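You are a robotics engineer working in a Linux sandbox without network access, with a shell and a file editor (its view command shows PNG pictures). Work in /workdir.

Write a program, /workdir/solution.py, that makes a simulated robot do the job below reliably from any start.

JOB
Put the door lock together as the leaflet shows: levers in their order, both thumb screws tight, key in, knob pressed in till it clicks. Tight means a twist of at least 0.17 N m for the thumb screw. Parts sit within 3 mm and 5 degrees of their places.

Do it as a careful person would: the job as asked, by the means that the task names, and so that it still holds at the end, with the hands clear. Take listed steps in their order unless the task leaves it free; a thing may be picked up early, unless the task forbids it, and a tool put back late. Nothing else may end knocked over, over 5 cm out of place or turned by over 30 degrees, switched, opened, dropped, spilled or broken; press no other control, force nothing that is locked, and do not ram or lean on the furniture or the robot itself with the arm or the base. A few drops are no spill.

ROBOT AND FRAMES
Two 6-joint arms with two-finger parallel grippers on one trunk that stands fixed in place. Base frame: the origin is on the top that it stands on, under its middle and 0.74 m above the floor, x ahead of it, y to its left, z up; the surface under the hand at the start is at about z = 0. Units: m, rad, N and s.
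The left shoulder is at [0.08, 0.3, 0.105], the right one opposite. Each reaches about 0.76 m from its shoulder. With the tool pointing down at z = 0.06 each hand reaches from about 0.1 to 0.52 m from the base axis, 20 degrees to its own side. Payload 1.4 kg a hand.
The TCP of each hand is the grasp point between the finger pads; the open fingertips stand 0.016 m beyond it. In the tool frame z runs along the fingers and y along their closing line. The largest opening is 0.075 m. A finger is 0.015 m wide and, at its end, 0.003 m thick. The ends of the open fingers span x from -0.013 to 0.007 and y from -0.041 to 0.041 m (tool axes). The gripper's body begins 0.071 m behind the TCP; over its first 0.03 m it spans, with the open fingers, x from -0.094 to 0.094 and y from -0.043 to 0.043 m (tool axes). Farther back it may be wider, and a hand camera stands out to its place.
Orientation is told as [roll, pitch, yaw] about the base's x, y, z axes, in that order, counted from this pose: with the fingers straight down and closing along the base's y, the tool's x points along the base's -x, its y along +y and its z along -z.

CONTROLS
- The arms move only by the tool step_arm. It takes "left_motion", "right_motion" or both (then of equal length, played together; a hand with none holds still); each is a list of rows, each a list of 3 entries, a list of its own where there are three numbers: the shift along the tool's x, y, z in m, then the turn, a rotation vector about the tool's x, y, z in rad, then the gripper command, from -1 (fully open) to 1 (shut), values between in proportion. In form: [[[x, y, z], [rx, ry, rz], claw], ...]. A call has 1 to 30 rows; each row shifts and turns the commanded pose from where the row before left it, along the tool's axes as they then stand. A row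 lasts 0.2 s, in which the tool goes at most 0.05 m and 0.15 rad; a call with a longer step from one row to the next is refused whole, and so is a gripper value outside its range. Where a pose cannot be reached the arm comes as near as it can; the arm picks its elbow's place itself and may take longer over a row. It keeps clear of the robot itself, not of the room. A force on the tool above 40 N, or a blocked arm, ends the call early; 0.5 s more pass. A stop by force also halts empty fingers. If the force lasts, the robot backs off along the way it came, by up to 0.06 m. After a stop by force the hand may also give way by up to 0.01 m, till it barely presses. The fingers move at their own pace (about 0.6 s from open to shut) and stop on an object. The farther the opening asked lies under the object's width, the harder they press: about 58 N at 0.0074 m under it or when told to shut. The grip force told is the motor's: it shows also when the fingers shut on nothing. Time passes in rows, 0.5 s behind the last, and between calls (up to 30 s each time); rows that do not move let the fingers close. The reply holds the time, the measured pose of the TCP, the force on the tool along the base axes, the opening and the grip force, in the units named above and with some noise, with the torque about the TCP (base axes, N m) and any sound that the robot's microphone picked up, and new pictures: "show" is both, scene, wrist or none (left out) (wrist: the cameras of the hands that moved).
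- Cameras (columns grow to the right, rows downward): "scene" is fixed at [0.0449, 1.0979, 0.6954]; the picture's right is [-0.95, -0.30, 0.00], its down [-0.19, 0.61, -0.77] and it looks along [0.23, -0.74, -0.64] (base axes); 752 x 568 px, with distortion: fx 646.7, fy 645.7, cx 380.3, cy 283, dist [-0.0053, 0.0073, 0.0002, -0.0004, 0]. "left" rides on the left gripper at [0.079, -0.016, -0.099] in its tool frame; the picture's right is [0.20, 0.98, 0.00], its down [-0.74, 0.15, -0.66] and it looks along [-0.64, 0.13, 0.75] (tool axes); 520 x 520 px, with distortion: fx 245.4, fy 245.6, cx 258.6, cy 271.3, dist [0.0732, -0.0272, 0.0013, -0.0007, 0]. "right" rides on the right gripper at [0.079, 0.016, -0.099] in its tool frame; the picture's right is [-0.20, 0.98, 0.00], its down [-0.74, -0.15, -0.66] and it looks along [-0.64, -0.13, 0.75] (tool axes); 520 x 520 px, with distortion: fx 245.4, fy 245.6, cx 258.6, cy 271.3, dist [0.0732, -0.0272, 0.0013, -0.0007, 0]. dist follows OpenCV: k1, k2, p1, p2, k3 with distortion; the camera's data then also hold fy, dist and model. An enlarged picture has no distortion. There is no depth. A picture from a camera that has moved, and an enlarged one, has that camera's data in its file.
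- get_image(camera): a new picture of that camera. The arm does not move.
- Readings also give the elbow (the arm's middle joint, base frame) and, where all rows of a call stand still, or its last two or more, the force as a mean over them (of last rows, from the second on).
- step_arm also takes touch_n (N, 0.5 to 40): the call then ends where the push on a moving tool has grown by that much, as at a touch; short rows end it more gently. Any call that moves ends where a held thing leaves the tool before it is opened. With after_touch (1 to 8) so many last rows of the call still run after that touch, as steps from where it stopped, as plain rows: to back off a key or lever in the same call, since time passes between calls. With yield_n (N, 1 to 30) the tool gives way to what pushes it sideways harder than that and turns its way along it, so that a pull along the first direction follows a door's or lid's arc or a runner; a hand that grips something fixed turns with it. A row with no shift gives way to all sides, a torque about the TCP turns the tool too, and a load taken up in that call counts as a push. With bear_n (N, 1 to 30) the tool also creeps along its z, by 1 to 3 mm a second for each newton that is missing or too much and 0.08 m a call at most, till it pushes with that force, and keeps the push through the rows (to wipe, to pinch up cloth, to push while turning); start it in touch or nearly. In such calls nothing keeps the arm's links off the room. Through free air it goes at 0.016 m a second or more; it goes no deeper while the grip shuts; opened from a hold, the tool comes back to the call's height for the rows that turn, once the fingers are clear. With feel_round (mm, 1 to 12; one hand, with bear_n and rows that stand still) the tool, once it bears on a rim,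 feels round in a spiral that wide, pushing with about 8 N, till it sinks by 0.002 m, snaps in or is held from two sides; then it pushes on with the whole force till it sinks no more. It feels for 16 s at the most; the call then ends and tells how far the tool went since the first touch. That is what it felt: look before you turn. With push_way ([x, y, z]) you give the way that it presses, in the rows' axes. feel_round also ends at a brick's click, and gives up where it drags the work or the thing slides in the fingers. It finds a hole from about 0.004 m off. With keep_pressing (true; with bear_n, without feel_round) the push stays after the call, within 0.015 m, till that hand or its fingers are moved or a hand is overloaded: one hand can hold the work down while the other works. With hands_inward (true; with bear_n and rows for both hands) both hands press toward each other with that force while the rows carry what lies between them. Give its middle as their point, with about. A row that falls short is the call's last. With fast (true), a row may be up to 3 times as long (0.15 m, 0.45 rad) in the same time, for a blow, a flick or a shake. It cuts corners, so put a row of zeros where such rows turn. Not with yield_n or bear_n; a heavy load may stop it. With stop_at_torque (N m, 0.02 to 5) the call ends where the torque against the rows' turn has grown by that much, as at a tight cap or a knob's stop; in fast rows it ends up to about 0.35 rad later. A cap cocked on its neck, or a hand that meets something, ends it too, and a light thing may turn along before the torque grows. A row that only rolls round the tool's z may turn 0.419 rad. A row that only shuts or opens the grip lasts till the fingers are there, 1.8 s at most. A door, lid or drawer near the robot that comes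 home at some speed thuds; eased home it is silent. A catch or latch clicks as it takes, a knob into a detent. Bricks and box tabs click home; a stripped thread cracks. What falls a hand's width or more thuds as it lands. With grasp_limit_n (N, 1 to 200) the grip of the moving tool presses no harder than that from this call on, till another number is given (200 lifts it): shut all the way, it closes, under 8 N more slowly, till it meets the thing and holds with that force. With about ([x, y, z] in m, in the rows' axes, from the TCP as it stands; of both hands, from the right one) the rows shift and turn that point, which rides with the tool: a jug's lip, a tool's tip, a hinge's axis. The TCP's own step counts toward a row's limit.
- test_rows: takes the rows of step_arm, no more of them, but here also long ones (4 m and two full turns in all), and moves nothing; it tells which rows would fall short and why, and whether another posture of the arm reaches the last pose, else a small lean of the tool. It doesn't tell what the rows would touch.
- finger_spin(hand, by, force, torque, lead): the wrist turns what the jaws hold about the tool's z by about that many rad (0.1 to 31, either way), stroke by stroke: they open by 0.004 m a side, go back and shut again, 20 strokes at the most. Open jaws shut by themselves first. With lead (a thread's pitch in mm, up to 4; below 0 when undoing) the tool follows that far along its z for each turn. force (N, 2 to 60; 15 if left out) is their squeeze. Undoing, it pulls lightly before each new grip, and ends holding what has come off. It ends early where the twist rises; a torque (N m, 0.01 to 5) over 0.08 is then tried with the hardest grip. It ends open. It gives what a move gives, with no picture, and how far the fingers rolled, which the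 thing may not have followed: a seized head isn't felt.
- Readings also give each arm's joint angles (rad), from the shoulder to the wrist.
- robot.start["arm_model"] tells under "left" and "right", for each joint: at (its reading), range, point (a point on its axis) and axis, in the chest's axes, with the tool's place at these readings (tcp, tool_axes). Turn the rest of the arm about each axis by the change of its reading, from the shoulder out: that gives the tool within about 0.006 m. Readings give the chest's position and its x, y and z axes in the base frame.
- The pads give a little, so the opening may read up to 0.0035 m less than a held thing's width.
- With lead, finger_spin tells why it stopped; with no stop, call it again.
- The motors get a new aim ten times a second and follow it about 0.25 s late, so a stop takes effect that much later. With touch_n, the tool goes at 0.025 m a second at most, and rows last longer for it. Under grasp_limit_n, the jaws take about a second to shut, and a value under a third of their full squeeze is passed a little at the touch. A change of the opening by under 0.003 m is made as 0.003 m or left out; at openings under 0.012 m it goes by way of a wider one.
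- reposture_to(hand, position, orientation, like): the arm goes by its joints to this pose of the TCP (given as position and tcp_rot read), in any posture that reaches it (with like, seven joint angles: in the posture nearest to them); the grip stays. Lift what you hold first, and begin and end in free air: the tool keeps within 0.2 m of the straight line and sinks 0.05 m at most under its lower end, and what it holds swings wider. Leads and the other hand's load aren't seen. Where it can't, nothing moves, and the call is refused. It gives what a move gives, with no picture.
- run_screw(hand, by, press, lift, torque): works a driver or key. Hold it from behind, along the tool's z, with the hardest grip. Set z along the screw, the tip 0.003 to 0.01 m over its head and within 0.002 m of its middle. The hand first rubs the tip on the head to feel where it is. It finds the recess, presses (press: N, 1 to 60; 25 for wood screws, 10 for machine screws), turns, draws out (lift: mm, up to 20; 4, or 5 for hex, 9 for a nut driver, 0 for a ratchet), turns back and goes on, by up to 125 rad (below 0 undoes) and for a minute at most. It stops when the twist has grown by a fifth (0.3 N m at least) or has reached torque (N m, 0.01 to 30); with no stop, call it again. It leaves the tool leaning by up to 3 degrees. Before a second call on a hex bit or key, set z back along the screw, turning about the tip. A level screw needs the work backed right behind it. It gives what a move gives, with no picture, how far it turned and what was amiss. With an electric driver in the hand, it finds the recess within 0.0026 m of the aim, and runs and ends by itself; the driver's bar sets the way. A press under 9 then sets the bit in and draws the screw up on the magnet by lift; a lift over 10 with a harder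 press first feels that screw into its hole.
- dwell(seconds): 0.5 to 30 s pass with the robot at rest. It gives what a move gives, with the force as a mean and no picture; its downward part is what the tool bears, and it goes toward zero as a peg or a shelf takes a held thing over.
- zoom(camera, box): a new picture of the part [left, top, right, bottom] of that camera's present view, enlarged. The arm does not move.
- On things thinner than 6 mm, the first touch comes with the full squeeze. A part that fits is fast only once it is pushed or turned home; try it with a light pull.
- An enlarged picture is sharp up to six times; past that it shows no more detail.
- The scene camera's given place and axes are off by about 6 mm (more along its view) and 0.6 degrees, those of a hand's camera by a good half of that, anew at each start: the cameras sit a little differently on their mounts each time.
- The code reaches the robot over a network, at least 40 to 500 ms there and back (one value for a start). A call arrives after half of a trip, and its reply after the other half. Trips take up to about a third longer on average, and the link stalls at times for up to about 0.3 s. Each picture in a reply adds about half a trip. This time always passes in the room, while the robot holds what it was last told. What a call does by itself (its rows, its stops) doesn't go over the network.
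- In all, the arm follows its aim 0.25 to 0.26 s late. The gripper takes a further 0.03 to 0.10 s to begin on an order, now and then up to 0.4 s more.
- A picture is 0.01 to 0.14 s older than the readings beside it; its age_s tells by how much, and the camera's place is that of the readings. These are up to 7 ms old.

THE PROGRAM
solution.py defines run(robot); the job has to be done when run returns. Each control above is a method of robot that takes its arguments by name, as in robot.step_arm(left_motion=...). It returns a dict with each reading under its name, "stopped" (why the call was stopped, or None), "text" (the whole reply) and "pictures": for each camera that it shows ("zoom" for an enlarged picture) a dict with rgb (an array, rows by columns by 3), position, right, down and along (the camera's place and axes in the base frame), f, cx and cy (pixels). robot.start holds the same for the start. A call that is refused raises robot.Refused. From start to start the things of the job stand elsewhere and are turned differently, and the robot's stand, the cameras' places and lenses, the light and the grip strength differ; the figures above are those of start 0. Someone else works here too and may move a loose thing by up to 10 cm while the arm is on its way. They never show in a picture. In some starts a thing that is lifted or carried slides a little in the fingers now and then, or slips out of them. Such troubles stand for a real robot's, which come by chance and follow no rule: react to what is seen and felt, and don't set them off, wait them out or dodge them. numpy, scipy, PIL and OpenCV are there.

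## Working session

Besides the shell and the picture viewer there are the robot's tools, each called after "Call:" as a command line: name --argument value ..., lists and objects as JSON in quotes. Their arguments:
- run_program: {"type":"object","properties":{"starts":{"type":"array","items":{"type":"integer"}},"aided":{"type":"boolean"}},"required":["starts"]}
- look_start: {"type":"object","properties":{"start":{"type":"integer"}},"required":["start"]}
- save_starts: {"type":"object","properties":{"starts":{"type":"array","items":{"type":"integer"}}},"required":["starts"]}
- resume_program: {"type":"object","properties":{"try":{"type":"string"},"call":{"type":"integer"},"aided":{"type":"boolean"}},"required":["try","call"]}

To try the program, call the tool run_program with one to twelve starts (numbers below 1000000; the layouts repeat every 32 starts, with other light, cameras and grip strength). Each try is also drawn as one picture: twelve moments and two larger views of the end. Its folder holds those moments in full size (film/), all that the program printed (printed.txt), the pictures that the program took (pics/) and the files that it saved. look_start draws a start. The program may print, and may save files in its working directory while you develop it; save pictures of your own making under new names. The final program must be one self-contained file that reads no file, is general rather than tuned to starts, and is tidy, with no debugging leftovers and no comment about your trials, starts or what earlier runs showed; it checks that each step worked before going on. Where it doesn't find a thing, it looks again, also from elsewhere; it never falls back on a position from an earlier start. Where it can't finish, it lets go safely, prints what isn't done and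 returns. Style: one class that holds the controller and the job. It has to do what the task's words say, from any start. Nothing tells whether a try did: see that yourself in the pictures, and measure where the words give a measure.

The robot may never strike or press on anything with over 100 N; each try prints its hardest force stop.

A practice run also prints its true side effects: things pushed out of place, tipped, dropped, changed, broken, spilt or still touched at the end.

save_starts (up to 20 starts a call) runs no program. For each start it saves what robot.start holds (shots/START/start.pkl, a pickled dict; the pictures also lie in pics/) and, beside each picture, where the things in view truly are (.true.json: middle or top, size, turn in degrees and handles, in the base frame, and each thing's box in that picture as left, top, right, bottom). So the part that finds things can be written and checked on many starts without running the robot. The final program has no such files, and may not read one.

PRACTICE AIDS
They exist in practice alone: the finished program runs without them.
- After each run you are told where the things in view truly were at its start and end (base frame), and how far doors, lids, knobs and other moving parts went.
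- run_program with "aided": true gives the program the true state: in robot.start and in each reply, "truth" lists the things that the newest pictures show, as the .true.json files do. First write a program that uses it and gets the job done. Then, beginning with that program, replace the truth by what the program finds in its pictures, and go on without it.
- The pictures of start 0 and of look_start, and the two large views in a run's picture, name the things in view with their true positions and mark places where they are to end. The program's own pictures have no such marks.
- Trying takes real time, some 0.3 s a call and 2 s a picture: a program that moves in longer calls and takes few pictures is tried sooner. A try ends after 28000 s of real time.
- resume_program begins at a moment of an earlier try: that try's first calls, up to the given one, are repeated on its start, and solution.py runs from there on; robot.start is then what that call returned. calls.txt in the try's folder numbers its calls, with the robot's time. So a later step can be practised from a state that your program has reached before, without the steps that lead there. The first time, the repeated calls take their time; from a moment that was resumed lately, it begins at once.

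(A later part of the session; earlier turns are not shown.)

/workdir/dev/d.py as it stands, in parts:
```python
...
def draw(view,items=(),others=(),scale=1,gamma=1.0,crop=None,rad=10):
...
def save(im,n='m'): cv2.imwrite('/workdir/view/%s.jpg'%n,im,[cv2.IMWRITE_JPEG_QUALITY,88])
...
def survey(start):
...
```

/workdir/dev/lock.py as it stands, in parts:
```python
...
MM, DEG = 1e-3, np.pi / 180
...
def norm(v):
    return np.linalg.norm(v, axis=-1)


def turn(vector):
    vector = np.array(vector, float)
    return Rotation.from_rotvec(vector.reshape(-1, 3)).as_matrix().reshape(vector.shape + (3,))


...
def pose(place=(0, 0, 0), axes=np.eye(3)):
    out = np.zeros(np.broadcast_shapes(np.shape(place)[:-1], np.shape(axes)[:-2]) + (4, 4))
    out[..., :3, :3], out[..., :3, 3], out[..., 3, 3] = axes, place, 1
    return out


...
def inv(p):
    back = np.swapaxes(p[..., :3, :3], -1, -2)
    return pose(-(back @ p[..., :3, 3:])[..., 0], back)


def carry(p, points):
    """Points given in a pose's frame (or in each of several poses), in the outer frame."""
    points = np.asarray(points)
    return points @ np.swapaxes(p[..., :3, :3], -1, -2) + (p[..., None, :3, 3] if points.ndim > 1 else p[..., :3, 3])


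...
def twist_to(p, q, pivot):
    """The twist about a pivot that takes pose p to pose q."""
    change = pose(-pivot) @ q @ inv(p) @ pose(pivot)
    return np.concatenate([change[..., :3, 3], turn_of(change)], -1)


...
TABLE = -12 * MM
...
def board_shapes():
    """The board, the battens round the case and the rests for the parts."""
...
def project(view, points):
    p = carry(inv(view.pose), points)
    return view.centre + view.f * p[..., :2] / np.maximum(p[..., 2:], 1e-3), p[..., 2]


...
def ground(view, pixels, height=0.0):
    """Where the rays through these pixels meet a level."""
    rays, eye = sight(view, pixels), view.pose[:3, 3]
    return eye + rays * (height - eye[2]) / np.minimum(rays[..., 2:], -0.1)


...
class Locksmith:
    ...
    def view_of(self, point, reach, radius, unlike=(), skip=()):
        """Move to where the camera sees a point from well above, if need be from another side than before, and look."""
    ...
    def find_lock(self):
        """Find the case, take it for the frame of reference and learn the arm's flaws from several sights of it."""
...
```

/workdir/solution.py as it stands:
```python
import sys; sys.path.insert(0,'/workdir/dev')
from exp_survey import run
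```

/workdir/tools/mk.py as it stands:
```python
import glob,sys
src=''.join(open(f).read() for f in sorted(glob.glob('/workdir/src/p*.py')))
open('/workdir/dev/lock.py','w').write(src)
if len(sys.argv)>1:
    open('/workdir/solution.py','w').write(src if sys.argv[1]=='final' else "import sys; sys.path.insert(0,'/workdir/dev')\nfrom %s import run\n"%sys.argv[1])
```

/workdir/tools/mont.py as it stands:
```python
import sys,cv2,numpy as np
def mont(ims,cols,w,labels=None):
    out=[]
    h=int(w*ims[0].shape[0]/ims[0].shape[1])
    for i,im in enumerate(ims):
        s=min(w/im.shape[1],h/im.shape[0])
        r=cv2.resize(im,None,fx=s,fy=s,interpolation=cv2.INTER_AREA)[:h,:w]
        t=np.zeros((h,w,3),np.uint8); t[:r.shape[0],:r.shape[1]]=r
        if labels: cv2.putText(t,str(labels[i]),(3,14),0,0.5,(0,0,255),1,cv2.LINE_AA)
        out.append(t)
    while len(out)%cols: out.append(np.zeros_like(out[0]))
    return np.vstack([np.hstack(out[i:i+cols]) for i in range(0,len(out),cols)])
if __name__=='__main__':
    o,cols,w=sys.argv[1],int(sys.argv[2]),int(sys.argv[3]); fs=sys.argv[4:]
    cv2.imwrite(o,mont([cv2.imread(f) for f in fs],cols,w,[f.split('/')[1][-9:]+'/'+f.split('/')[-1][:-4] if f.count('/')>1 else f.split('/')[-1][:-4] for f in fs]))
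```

View /workdir/view/m.jpg

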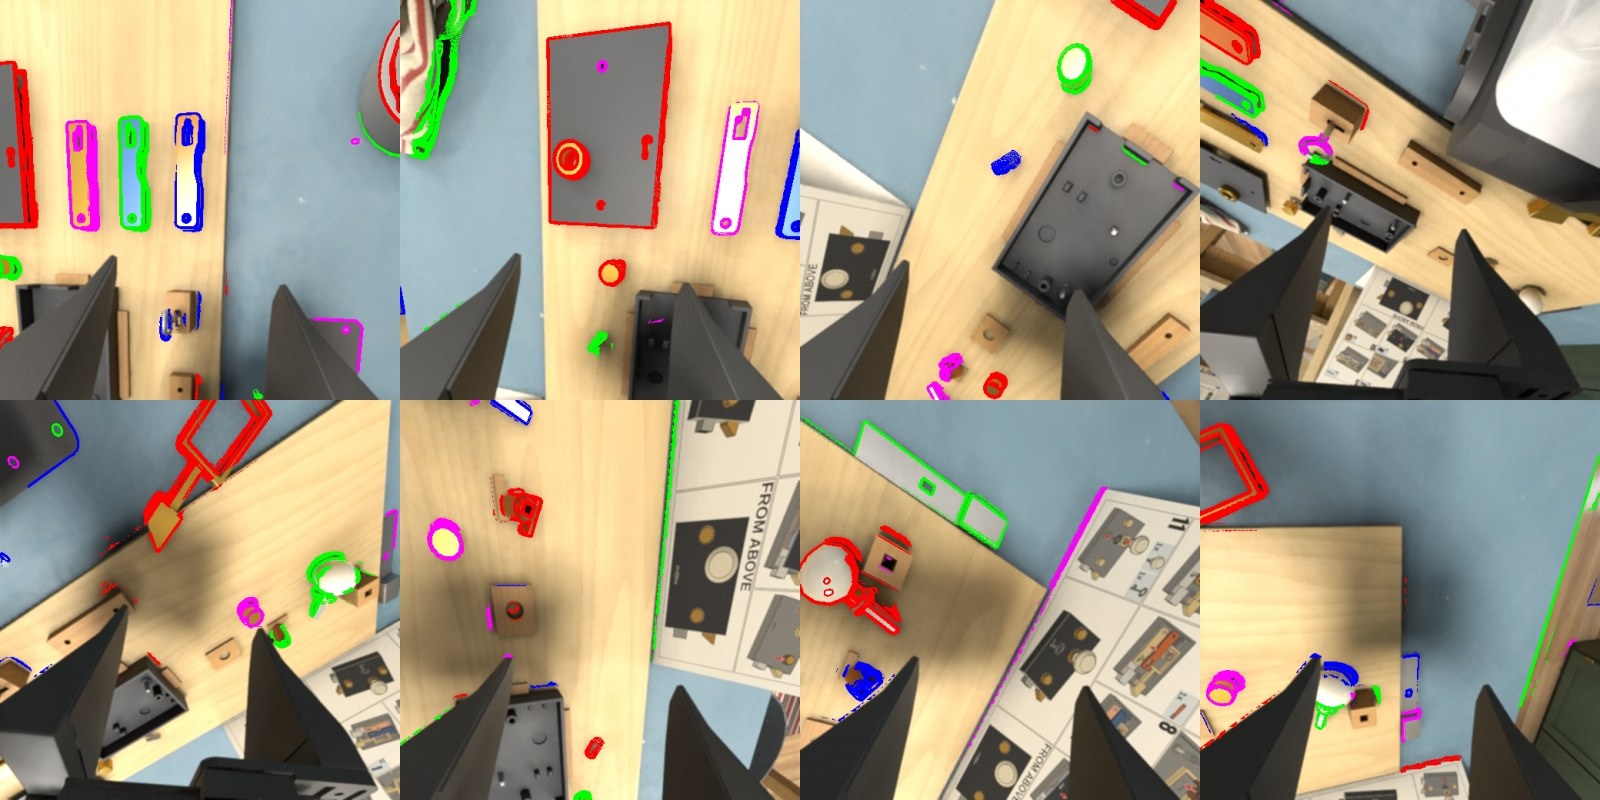

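```bash
cd /workdir && cat > dev/exp_survey.py <<'E'
import pickle,lock as L
from lock import *
def run(robot):
    s=Locksmith(robot); out=[]; truth={}
    def note(r):
        for t in r.get('truth',[]):
            if not any(np.allclose(t['centre'],u['centre'],atol=.003) for u in truth.get(t['name'],[])): truth.setdefault(t['name'],[]).append(t)
    note(robot.start); z=robot.zoom
    def zoom(**k):
        r=z(**k); note(r); s.pic=r['pictures']['zoom']; return r
    s.robot=NS(zoom=zoom,step_arm=robot.step_arm,start=robot.start)
    def keep(tag,v,**k): out.append(dict(tag=tag,pic=s.pic,q=v.q,way=s.way.copy(),pose=v.pose,gap=s.gap,anchored=True,**k))
    a=s.anchor; res=[]
    def anchor(v,*k):
        p=v.pose; ok=a(v,*k); keep(tag[0],v,thing=tag[1]); res.append('%.0f'%(norm(twist_to(p,v.pose,ground(v,(260,260)))[:3])*1e3) if ok else '-'); return ok
    s.anchor=anchor; tag=['cal',None]
    s.find_lock(); tag[0]='survey'; res.append('|')
    for i,x in enumerate((.22,.01,-.2,-.41)):
        for y in (-.14,.1)[::(-1)**i]:
            v=s.view_of(np.array([x,y,0]),.32,.2)
            if v: s.anchor(v,4,1)
            else: res.append('x')
    c=truth['lock case'][0]; W=inv(pose((*c['centre'][:2],-TABLE),turn(Z*c['yaw']*DEG))); res.append('|')
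    T=[t for n,ts in truth.items() for t in ts if n not in ('lock case','lock parts board','striped cloth','door lock leaflet')]
    for t in sorted(T,key=lambda t:-t['centre'][1]):
            tag[:]='close',t
            v=s.view_of(carry(W,t['centre'])+np.random.randn(3)*.005*np.array([1,1,0]),.24,max(t['size'])/2+.04)
            if v: s.anchor(v)
            else: res.append('x')
    pickle.dump(dict(start={k:v for k,v in robot.start.items()},out=out,truth=truth,W=W,stand=s.stand,flaws=s.flaws,sightings=s.sightings,mount_seen=s.mount_seen),open('survey.pkl','wb'))
    print(' '.join(res))
E
python tools/mk.py exp_survey; python - <<'E'
import sys; sys.path.insert(0,'/workdir/dev')
from d import *
D=survey(0); D1=survey(1)
V=[v for v in D.views+D1.views if v.tag=='cal']
ims=[]
for v in [V[i] for i in (0,1,3,4,5,8)]:
    c=project(v,np.array([.072,0,.022]))[0]; im=draw(v,[(D.s.case,np.eye(4))],scale=3,gamma=.55,rad=9); ims.append(cv2.getRectSubPix(im,(900,900),tuple(c*3)))
save(mont(ims,3,450))
E
```

```text
(no output)
```

View /workdir/view/m.jpg

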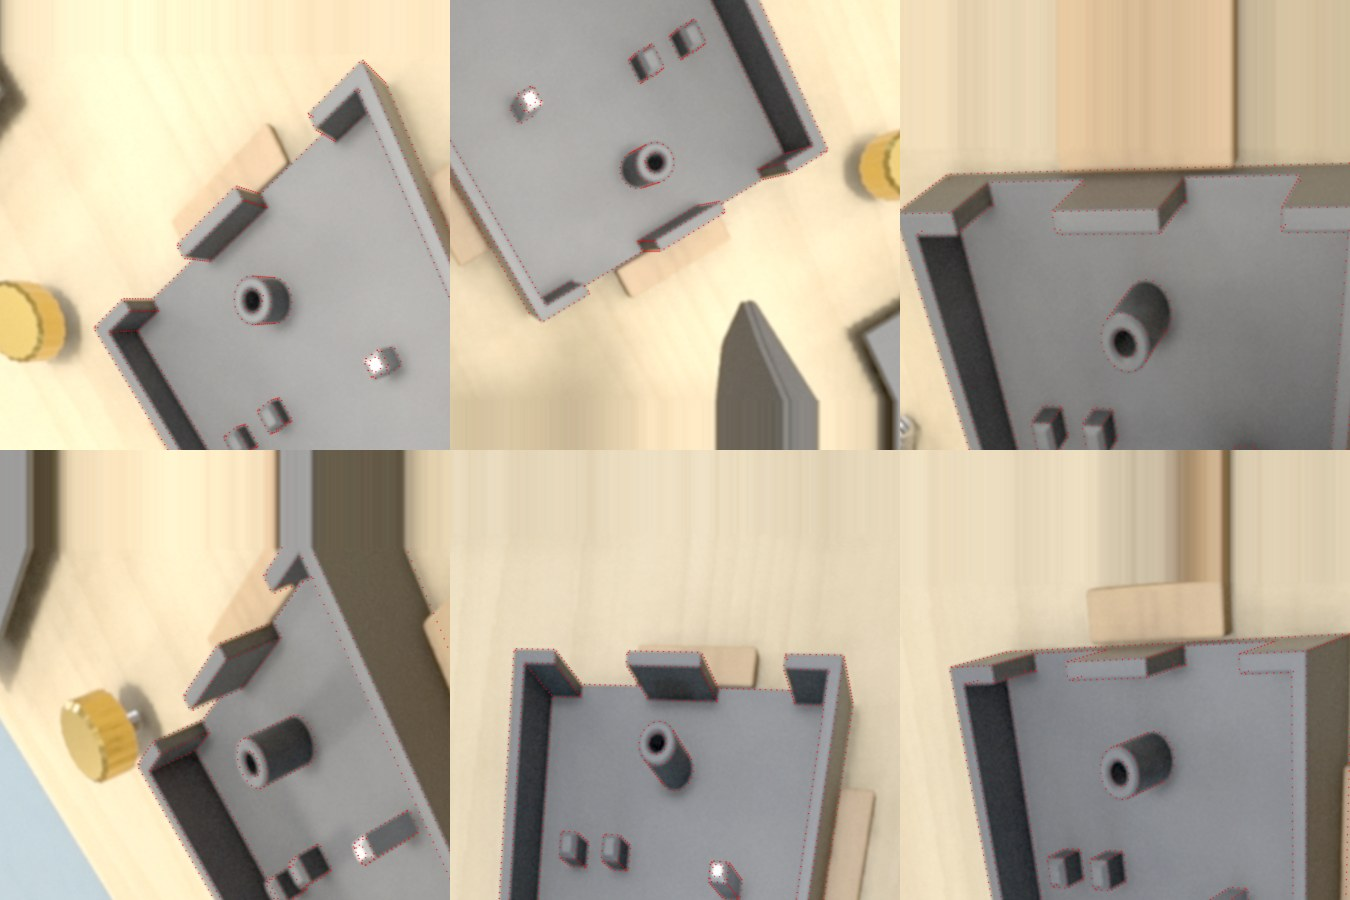

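Call:
run_program --starts '[4,10,13,17,30,3,6,20]' --aided true

```text
start 4: the program ran to its end; ended at 108 s after 52 calls; force stops 0; side effects: none; picture: runs/015_start4/film.png
truly, at the start (base frame, m): latch bolt middle [0.435, 0.495, 0.022], turned -90.0 degrees; spindle follower middle [0.521, 0.138, 0.01], turned 81.0 degrees; coil spring middle [0.424, 0.629, 0.018], turned -120.0 degrees; dead bolt middle [0.203, 0.6, 0.022], turned 12.0 degrees; brass lock lever middle [0.31, 0.064, 0.023], turned -90.0 degrees; copper lock lever middle [0.2, 0.064, 0.023], turned -90.0 degrees; blued lock lever middle [0.255, 0.064, 0.023], turned -90.0 degrees; lock cover middle [0.425, 0.035, 0.03], turned -90.0 degrees; door key middle [0.205, 0.198, 0.05], turned -90.0 degrees; thumb screw middle [0.265, 0.47, 0.025], turned -74.0 degrees; door knob middle [0.302, 0.555, 0.027], turned -92.0 degrees; lock case middle [0.33, 0.25, 0.026], turned -90.0 degrees; lock parts board middle [0.33, 0.25, 0.026], turned -90.0 degrees; striped cloth middle [0.626, -0.116, 0.026], its own corners [[0.558, -0.107, 0.001], [0.621, -0.235, 0.001], [0.604, -0.209, 0.057], [0.653, 0.046, 0.001]], 18% lying open; door lock leaflet middle [0.607, 0.544, 0.133], turned -89.0 degrees
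truly, at the end (base frame, m): latch bolt middle [0.435, 0.495, 0.022], turned -90.0 degrees; spindle follower middle [0.521, 0.138, 0.01], turned 81.0 degrees; coil spring middle [0.424, 0.629, 0.018], turned -120.0 degrees; dead bolt middle [0.203, 0.6, 0.022], turned 12.0 degrees; brass lock lever middle [0.31, 0.064, 0.023], turned -90.0 degrees; copper lock lever middle [0.2, 0.064, 0.023], turned -90.0 degrees; blued lock lever middle [0.255, 0.064, 0.023], turned -90.0 degrees; lock cover middle [0.425, 0.035, 0.03], turned -90.0 degrees; door key middle [0.205, 0.198, 0.05], turned -90.0 degrees; thumb screw middle [0.265, 0.47, 0.025], turned -74.0 degrees; door knob middle [0.302, 0.555, 0.027], turned -92.0 degrees; lock case middle [0.33, 0.25, 0.026], turned -90.0 degrees; lock parts board middle [0.33, 0.25, 0.026], turned -90.0 degrees; striped cloth middle [0.626, -0.116, 0.026], its own corners [[0.558, -0.107, 0.001], [0.621, -0.235, 0.001], [0.604, -0.209, 0.057], [0.653, 0.046, 0.001]], 18% lying open
0 3 4 1 2 | 2 2 1 1 2 1 0 - | - - - - - 1 - - - - - -

start 10: the program ran to its end; ended at 105 s after 52 calls; force stops 0; side effects: none; picture: runs/015_start10/film.png
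truly, at the start (base frame, m): latch bolt middle [0.455, 0.365, 0.022], turned 82.0 degrees; spindle follower middle [0.41, 0.667, 0.014], turned -51.0 degrees; coil spring middle [0.534, 0.271, 0.006], turned 20.0 degrees; dead bolt middle [0.202, 0.451, 0.022], turned 18.0 degrees; brass lock lever middle [0.31, 0.064, 0.023], turned -90.0 degrees; copper lock lever middle [0.2, 0.064, 0.023], turned -90.0 degrees; blued lock lever middle [0.255, 0.064, 0.023], turned -90.0 degrees; lock cover middle [0.425, 0.035, 0.03], turned -90.0 degrees; door key middle [0.205, 0.198, 0.05], turned -90.0 degrees; thumb screw middle [0.205, 0.534, 0.025], turned 92.0 degrees; thumb screw middle [0.522, 0.145, 0.011], turned 98.0 degrees; door knob middle [0.311, 0.616, 0.027], turned 43.0 degrees; lock case middle [0.33, 0.25, 0.026], turned -90.0 degrees; lock parts board middle [0.33, 0.25, 0.026], turned -90.0 degrees; striped cloth middle [0.626, -0.116, 0.026], its own corners [[0.558, -0.107, 0.001], [0.621, -0.235, 0.001], [0.604, -0.209, 0.057], [0.653, 0.046, 0.001]], 18% lying open; door lock leaflet middle [0.6, 0.55, 0.133], turned -90.0 degrees
truly, at the end (base frame, m): latch bolt middle [0.455, 0.365, 0.022], turned 82.0 degrees; spindle follower middle [0.41, 0.667, 0.014], turned -51.0 degrees; coil spring middle [0.534, 0.271, 0.006], turned 20.0 degrees; dead bolt middle [0.202, 0.451, 0.022], turned 18.0 degrees; brass lock lever middle [0.31, 0.064, 0.023], turned -90.0 degrees; copper lock lever middle [0.2, 0.064, 0.023], turned -90.0 degrees; blued lock lever middle [0.255, 0.064, 0.023], turned -90.0 degrees; lock cover middle [0.425, 0.035, 0.03], turned -90.0 degrees; door key middle [0.205, 0.198, 0.05], turned -90.0 degrees; thumb screw middle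 [0.205, 0.534, 0.025], turned 92.0 degrees; thumb screw middle [0.522, 0.145, 0.011], turned 98.0 degrees; door knob middle [0.311, 0.616, 0.027], turned 43.0 degrees; lock case middle [0.33, 0.25, 0.026], turned -90.0 degrees; lock parts board middle [0.33, 0.25, 0.026], turned -90.0 degrees; striped cloth middle [0.626, -0.116, 0.026], its own corners [[0.558, -0.107, 0.001], [0.621, -0.235, 0.001], [0.604, -0.209, 0.057], [0.653, 0.046, 0.001]], 18% lying open
0 3 4 1 2 | 2 1 1 1 1 2 1 1 | - - - - 1 - 1 - - - - -

start 13: the program ran to its end; ended at 93 s after 49 calls; force stops 0; side effects: none; picture: runs/015_start13/film.png
truly, at the start (base frame, m): latch bolt middle [0.435, 0.495, 0.022], turned -90.0 degrees; spindle follower middle [0.133, 0.323, 0.01], turned -54.0 degrees; coil spring middle [0.39, 0.389, 0.018], turned 142.0 degrees; dead bolt middle [0.32, 0.672, 0.017], turned 18.0 degrees; brass lock lever middle [0.31, 0.064, 0.023], turned -90.0 degrees; copper lock lever middle [0.2, 0.064, 0.023], turned -90.0 degrees; blued lock lever middle [0.255, 0.064, 0.023], turned -90.0 degrees; lock cover middle [0.425, 0.035, 0.03], turned -90.0 degrees; door key middle [0.205, 0.198, 0.05], turned -90.0 degrees; thumb screw middle [0.45, 0.226, 0.025], turned -139.0 degrees; thumb screw middle [0.247, 0.394, 0.025], turned -177.0 degrees; door knob middle [0.323, 0.569, 0.027], turned -51.0 degrees; lock case middle [0.33, 0.25, 0.026], turned -90.0 degrees; lock parts board middle [0.33, 0.25, 0.026], turned -90.0 degrees; striped cloth middle [0.626, -0.116, 0.026], its own corners [[0.558, -0.107, 0.001], [0.621, -0.235, 0.001], [0.604, -0.209, 0.057], [0.653, 0.046, 0.001]], 18% lying open; door lock leaflet middle [0.612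, 0.578, 0.133], turned -90.0 degrees
truly, at the end (base frame, m): latch bolt middle [0.435, 0.495, 0.022], turned -90.0 degrees; spindle follower middle [0.133, 0.323, 0.01], turned -54.0 degrees; coil spring middle [0.39, 0.389, 0.018], turned 142.0 degrees; dead bolt middle [0.32, 0.672, 0.017], turned 18.0 degrees; brass lock lever middle [0.31, 0.064, 0.023], turned -90.0 degrees; copper lock lever middle [0.2, 0.064, 0.023], turned -90.0 degrees; blued lock lever middle [0.255, 0.064, 0.023], turned -90.0 degrees; lock cover middle [0.425, 0.035, 0.03], turned -90.0 degrees; door key middle [0.205, 0.198, 0.05], turned -90.0 degrees; thumb screw middle [0.45, 0.226, 0.025], turned -139.0 degrees; thumb screw middle [0.247, 0.394, 0.025], turned -177.0 degrees; door knob middle [0.323, 0.569, 0.027], turned -51.0 degrees; lock case middle [0.33, 0.25, 0.026], turned -90.0 degrees; lock parts board middle [0.33, 0.25, 0.026], turned -90.0 degrees; striped cloth middle [0.626, -0.116, 0.026], its own corners [[0.558, -0.107, 0.001], [0.621, -0.235, 0.001], [0.604, -0.209, 0.057], [0.653, 0.046, 0.001]], 18% lying open
0 5 3 0 1 | 3 2 0 1 2 1 1 - | - - - - - x - 1 - - - -

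start 17: the program ran to its end; ended at 111 s after 55 calls; force stops 0; side effects: none; picture: runs/015_start17/film.png
truly, at the start (base frame, m): latch bolt middle [0.435, 0.495, 0.022], turned -90.0 degrees; spindle follower middle [0.415, 0.332, 0.026], turned -98.0 degrees; coil spring middle [0.31, 0.362, 0.018], turned 23.0 degrees; dead bolt middle [0.283, 0.45, 0.022], turned -91.0 degrees; brass lock lever middle [0.31, 0.064, 0.023], turned -90.0 degrees; copper lock lever middle [0.2, 0.064, 0.023], turned -90.0 degrees; blued lock lever middle [0.255, 0.064, 0.023], turned -90.0 degrees; lock cover middle [0.425, 0.035, 0.03], turned -90.0 degrees; door key middle [0.205, 0.198, 0.05], turned -90.0 degrees; thumb screw middle [0.206, 0.245, 0.025], turned 124.0 degrees; thumb screw middle [0.506, 0.306, 0.009], turned 54.0 degrees; lock case middle [0.33, 0.25, 0.026], turned -90.0 degrees; lock parts board middle [0.33, 0.25, 0.026], turned -90.0 degrees; striped cloth middle [0.626, -0.116, 0.026], its own corners [[0.558, -0.107, 0.001], [0.621, -0.235, 0.001], [0.604, -0.209, 0.057], [0.653, 0.046, 0.001]], 18% lying open; door lock leaflet middle [0.614, 0.55, 0.133], turned -91.0 degrees
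truly, at the end (base frame, m): latch bolt middle [0.435, 0.495, 0.022], turned -90.0 degrees; spindle follower middle [0.415, 0.332, 0.026], turned -98.0 degrees; coil spring middle [0.31, 0.362, 0.018], turned 23.0 degrees; dead bolt middle [0.283, 0.45, 0.022], turned -91.0 degrees; brass lock lever middle [0.31, 0.064, 0.023], turned -90.0 degrees; copper lock lever middle [0.2, 0.064, 0.023], turned -90.0 degrees; blued lock lever middle [0.255, 0.064, 0.023], turned -90.0 degrees; lock cover middle [0.425, 0.035, 0.03], turned -90.0 degrees; door key middle [0.205, 0.198, 0.05], turned -90.0 degrees; thumb screw middle [0.206, 0.245, 0.025], turned 124.0 degrees; thumb screw middle [0.506, 0.306, 0.009], turned 54.0 degrees; door knob middle [0.281, 0.651, 0.024], turned -4.0 degrees; lock case middle [0.33, 0.25, 0.026], turned -90.0 degrees; lock parts board middle [0.33, 0.25, 0.026], turned -90.0 degrees; striped cloth middle [0.626, -0.116, 0.026], its own corners [[0.558, -0.107, 0.001], [0.621, -0.235, 0.001], [0.604, -0.209, 0.057], [0.653, 0.046, 0.001]], 18% lying open
0 5 3 2 1 | 4 1 1 0 1 4 2 0 | - - - - - - - 1 - - - -

start 30: the program ran to its end; ended at 107 s after 54 calls; force stops 0; side effects: none; picture: runs/015_start30/film.png
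truly, at the start (base frame, m): latch bolt middle [0.408, 0.466, 0.022], turned 129.0 degrees; spindle follower middle [0.353, 0.69, 0.014], turned -131.0 degrees; coil spring middle [0.449, 0.273, 0.018], turned 110.0 degrees; dead bolt middle [0.305, 0.442, 0.022], turned 95.0 degrees; brass lock lever middle [0.31, 0.064, 0.023], turned -90.0 degrees; copper lock lever middle [0.2, 0.064, 0.023], turned -90.0 degrees; blued lock lever middle [0.255, 0.064, 0.023], turned -90.0 degrees; lock cover middle [0.425, 0.035, 0.03], turned -90.0 degrees; thumb screw middle [0.137, 0.476, 0.011], turned 94.0 degrees; thumb screw middle [0.151, 0.365, 0.013], turned -36.0 degrees; door knob middle [0.319, 0.572, 0.027], turned -56.0 degrees; lock case middle [0.33, 0.25, 0.026], turned -90.0 degrees; lock parts board middle [0.33, 0.25, 0.026], turned -90.0 degrees; striped cloth middle [0.626, -0.116, 0.026], its own corners [[0.558, -0.107, 0.001], [0.621, -0.235, 0.001], [0.604, -0.209, 0.057], [0.653, 0.046, 0.001]], 18% lying open; door lock leaflet middle [0.616, 0.545, 0.133], turned -90.0 degrees
truly, at the end (base frame, m): latch bolt middle [0.408, 0.466, 0.022], turned 129.0 degrees; spindle follower middle [0.353, 0.69, 0.014], turned -131.0 degrees; coil spring middle [0.449, 0.273, 0.018], turned 110.0 degrees; dead bolt middle [0.305, 0.442, 0.022], turned 95.0 degrees; brass lock lever middle [0.31, 0.064, 0.023], turned -90.0 degrees; copper lock lever middle [0.2, 0.064, 0.023], turned -90.0 degrees; blued lock lever middle [0.255, 0.064, 0.023], turned -90.0 degrees; lock cover middle [0.425, 0.035, 0.03], turned -90.0 degrees; thumb screw middle [0.137, 0.476, 0.011], turned 94.0 degrees; thumb screw middle [0.151, 0.365, 0.013], turned -36.0 degrees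; door knob middle [0.319, 0.572, 0.027], turned -56.0 degrees; lock case middle [0.33, 0.25, 0.026], turned -90.0 degrees; lock parts board middle [0.33, 0.25, 0.026], turned -90.0 degrees; striped cloth middle [0.626, -0.116, 0.026], its own corners [[0.558, -0.107, 0.001], [0.621, -0.235, 0.001], [0.604, -0.209, 0.057], [0.653, 0.046, 0.001]], 18% lying open
1 9 9 3 1 | 7 - 4 2 1 2 2 2 | - - - - 2 - - 1 - - - -

start 3: the program ran to its end; ended at 130 s after 54 calls; force stops 0; side effects: none; picture: runs/015_start3/film.png
truly, at the start (base frame, m): latch bolt middle [0.179, 0.366, 0.022], turned -91.0 degrees; spindle follower middle [0.381, 0.662, 0.014], turned -60.0 degrees; coil spring middle [0.243, 0.369, 0.018], turned -93.0 degrees; dead bolt middle [0.263, 0.497, 0.022], turned 132.0 degrees; brass lock lever middle [0.31, 0.064, 0.023], turned -90.0 degrees; copper lock lever middle [0.2, 0.064, 0.023], turned -90.0 degrees; blued lock lever middle [0.255, 0.064, 0.023], turned -90.0 degrees; lock cover middle [0.425, 0.035, 0.03], turned -90.0 degrees; thumb screw middle [0.109, 0.165, 0.013], turned 108.0 degrees; thumb screw middle [0.325, -0.021, 0.025], turned 134.0 degrees; door knob middle [0.314, 0.618, 0.027], turned -4.0 degrees; lock case middle [0.33, 0.25, 0.026], turned -90.0 degrees; lock parts board middle [0.33, 0.25, 0.026], turned -90.0 degrees; striped cloth middle [0.626, -0.116, 0.026], its own corners [[0.558, -0.107, 0.001], [0.621, -0.235, 0.001], [0.604, -0.209, 0.057], [0.653, 0.046, 0.001]], 18% lying open; door lock leaflet middle [0.607, 0.54, 0.133], turned -92.0 degrees
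truly, at the end (base frame, m): latch bolt middle [0.179, 0.366, 0.022], turned -91.0 degrees; spindle follower middle [0.381, 0.662, 0.014], turned -60.0 degrees; coil spring middle [0.243, 0.369, 0.018], turned -93.0 degrees; dead bolt middle [0.263, 0.497, 0.022], turned 132.0 degrees; brass lock lever middle [0.31, 0.064, 0.023], turned -90.0 degrees; copper lock lever middle [0.2, 0.064, 0.023], turned -90.0 degrees; blued lock lever middle [0.255, 0.064, 0.023], turned -90.0 degrees; lock cover middle [0.425, 0.035, 0.03], turned -90.0 degrees; door key middle [0.205, 0.198, 0.05], turned -90.0 degrees; thumb screw middle [0.109, 0.165, 0.013], turned 108.0 degrees; thumb screw middle [0.325, -0.021, 0.025], turned 134.0 degrees; door knob middle [0.314, 0.618, 0.027], turned -4.0 degrees; lock case middle [0.33, 0.25, 0.026], turned -90.0 degrees; lock parts board middle [0.33, 0.25, 0.026], turned -90.0 degrees; striped cloth middle [0.626, -0.116, 0.026], its own corners [[0.558, -0.107, 0.001], [0.621, -0.235, 0.001], [0.604, -0.209, 0.057], [0.653, 0.046, 0.001]], 18% lying open
0 5 3 1 1 | 3 1 1 2 2 1 2 1 | - - - - 0 1 - - - - - -

start 6: the program ran to its end; ended at 119 s after 53 calls; force stops 0; side effects: none; picture: runs/015_start6/film.png
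truly, at the start (base frame, m): latch bolt middle [0.441, 0.377, 0.022], turned 75.0 degrees; spindle follower middle [0.175, 0.403, 0.026], turned -144.0 degrees; coil spring middle [0.245, 0.252, 0.018], turned 82.0 degrees; dead bolt middle [0.245, 0.57, 0.022], turned 178.0 degrees; brass lock lever middle [0.31, 0.064, 0.023], turned -90.0 degrees; copper lock lever middle [0.2, 0.064, 0.023], turned -90.0 degrees; blued lock lever middle [0.255, 0.064, 0.023], turned -90.0 degrees; lock cover middle [0.425, 0.035, 0.03], turned -90.0 degrees; door key middle [0.205, 0.198, 0.05], turned -90.0 degrees; thumb screw middle [0.439, 0.212, 0.025], turned 172.0 degrees; thumb screw middle [0.283, 0.43, 0.025], turned 18.0 degrees; door knob middle [0.345, 0.632, 0.028], turned 146.0 degrees; striped cloth middle [0.626, -0.116, 0.026], its own corners [[0.558, -0.107, 0.001], [0.621, -0.235, 0.001], [0.604, -0.209, 0.057], [0.653, 0.046, 0.001]], 18% lying open; lock case middle [0.33, 0.25, 0.026], turned -90.0 degrees; lock parts board middle [0.33, 0.25, 0.026], turned -90.0 degrees; door lock leaflet middle [0.606, 0.547, 0.133], turned -89.0 degrees
truly, at the end (base frame, m): latch bolt middle [0.441, 0.377, 0.022], turned 75.0 degrees; coil spring middle [0.245, 0.252, 0.018], turned 82.0 degrees; dead bolt middle [0.245, 0.57, 0.022], turned 178.0 degrees; brass lock lever middle [0.31, 0.064, 0.023], turned -90.0 degrees; copper lock lever middle [0.2, 0.064, 0.023], turned -90.0 degrees; blued lock lever middle [0.255, 0.064, 0.023], turned -90.0 degrees; lock cover middle [0.425, 0.035, 0.03], turned -90.0 degrees; door key middle [0.205, 0.198, 0.05], turned -90.0 degrees; thumb screw middle [0.439, 0.212, 0.025], turned 172.0 degrees; thumb screw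 middle [0.283, 0.43, 0.025], turned 18.0 degrees; door knob middle [0.345, 0.632, 0.028], turned 146.0 degrees; lock case middle [0.33, 0.25, 0.026], turned -90.0 degrees; lock parts board middle [0.33, 0.25, 0.026], turned -90.0 degrees; striped cloth middle [0.626, -0.116, 0.026], its own corners [[0.558, -0.107, 0.001], [0.621, -0.235, 0.001], [0.604, -0.209, 0.057], [0.653, 0.046, 0.001]], 18% lying open
0 14 3 2 1 | 4 2 2 1 1 2 2 2 | - - - - 1 2 - 1 - - - -

start 20: the program ran to its end; ended at 103 s after 52 calls; force stops 0; side effects: none; picture: runs/015_start20/film.png
truly, at the start (base frame, m): latch bolt middle [0.435, 0.495, 0.022], turned -90.0 degrees; spindle follower middle [0.224, 0.53, 0.026], turned -117.0 degrees; coil spring middle [0.509, 0.305, 0.006], turned -86.0 degrees; dead bolt middle [0.135, 0.408, 0.01], turned 80.0 degrees; brass lock lever middle [0.31, 0.064, 0.023], turned -90.0 degrees; copper lock lever middle [0.2, 0.064, 0.023], turned -90.0 degrees; blued lock lever middle [0.255, 0.064, 0.023], turned -90.0 degrees; lock cover middle [0.425, 0.035, 0.03], turned -90.0 degrees; door key middle [0.205, 0.198, 0.05], turned -90.0 degrees; thumb screw middle [0.203, 0.406, 0.025], turned -113.0 degrees; thumb screw middle [0.426, 0.221, 0.025], turned -5.0 degrees; door knob middle [0.372, 0.759, 0.016], turned -75.0 degrees; striped cloth middle [0.626, -0.116, 0.026], its own corners [[0.558, -0.107, 0.001], [0.621, -0.235, 0.001], [0.604, -0.209, 0.057], [0.653, 0.046, 0.001]], 18% lying open; lock case middle [0.33, 0.25, 0.026], turned -90.0 degrees; door lock leaflet middle [0.6, 0.55, 0.133], turned -90.0 degrees; lock parts board middle [0.33, 0.25, 0.026], turned -90.0 degrees
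truly, at the end (base frame, m): latch bolt middle [0.435, 0.495, 0.022], turned -90.0 degrees; spindle follower middle [0.224, 0.53, 0.026], turned -117.0 degrees; coil spring middle [0.509, 0.305, 0.006], turned -86.0 degrees; dead bolt middle [0.135, 0.408, 0.01], turned 80.0 degrees; brass lock lever middle [0.31, 0.064, 0.023], turned -90.0 degrees; copper lock lever middle [0.2, 0.064, 0.023], turned -90.0 degrees; blued lock lever middle [0.255, 0.064, 0.023], turned -90.0 degrees; lock cover middle [0.425, 0.035, 0.03], turned -90.0 degrees; door key middle [0.205, 0.198, 0.05], turned -90.0 degrees; thumb screw middle [0.203, 0.406, 0.025], turned -113.0 degrees; thumb screw middle [0.426, 0.221, 0.025], turned -5.0 degrees; door knob middle [0.372, 0.759, 0.016], turned -75.0 degrees; lock case middle [0.33, 0.25, 0.026], turned -90.0 degrees; lock parts board middle [0.33, 0.25, 0.026], turned -90.0 degrees; striped cloth middle [0.626, -0.116, 0.026], its own corners [[0.558, -0.107, 0.001], [0.621, -0.235, 0.001], [0.604, -0.209, 0.057], [0.653, 0.046, 0.001]], 18% lying open
0 6 4 1 3 | 3 - 1 1 1 2 2 1 | - - - 1 - x - 1 - - - -
```

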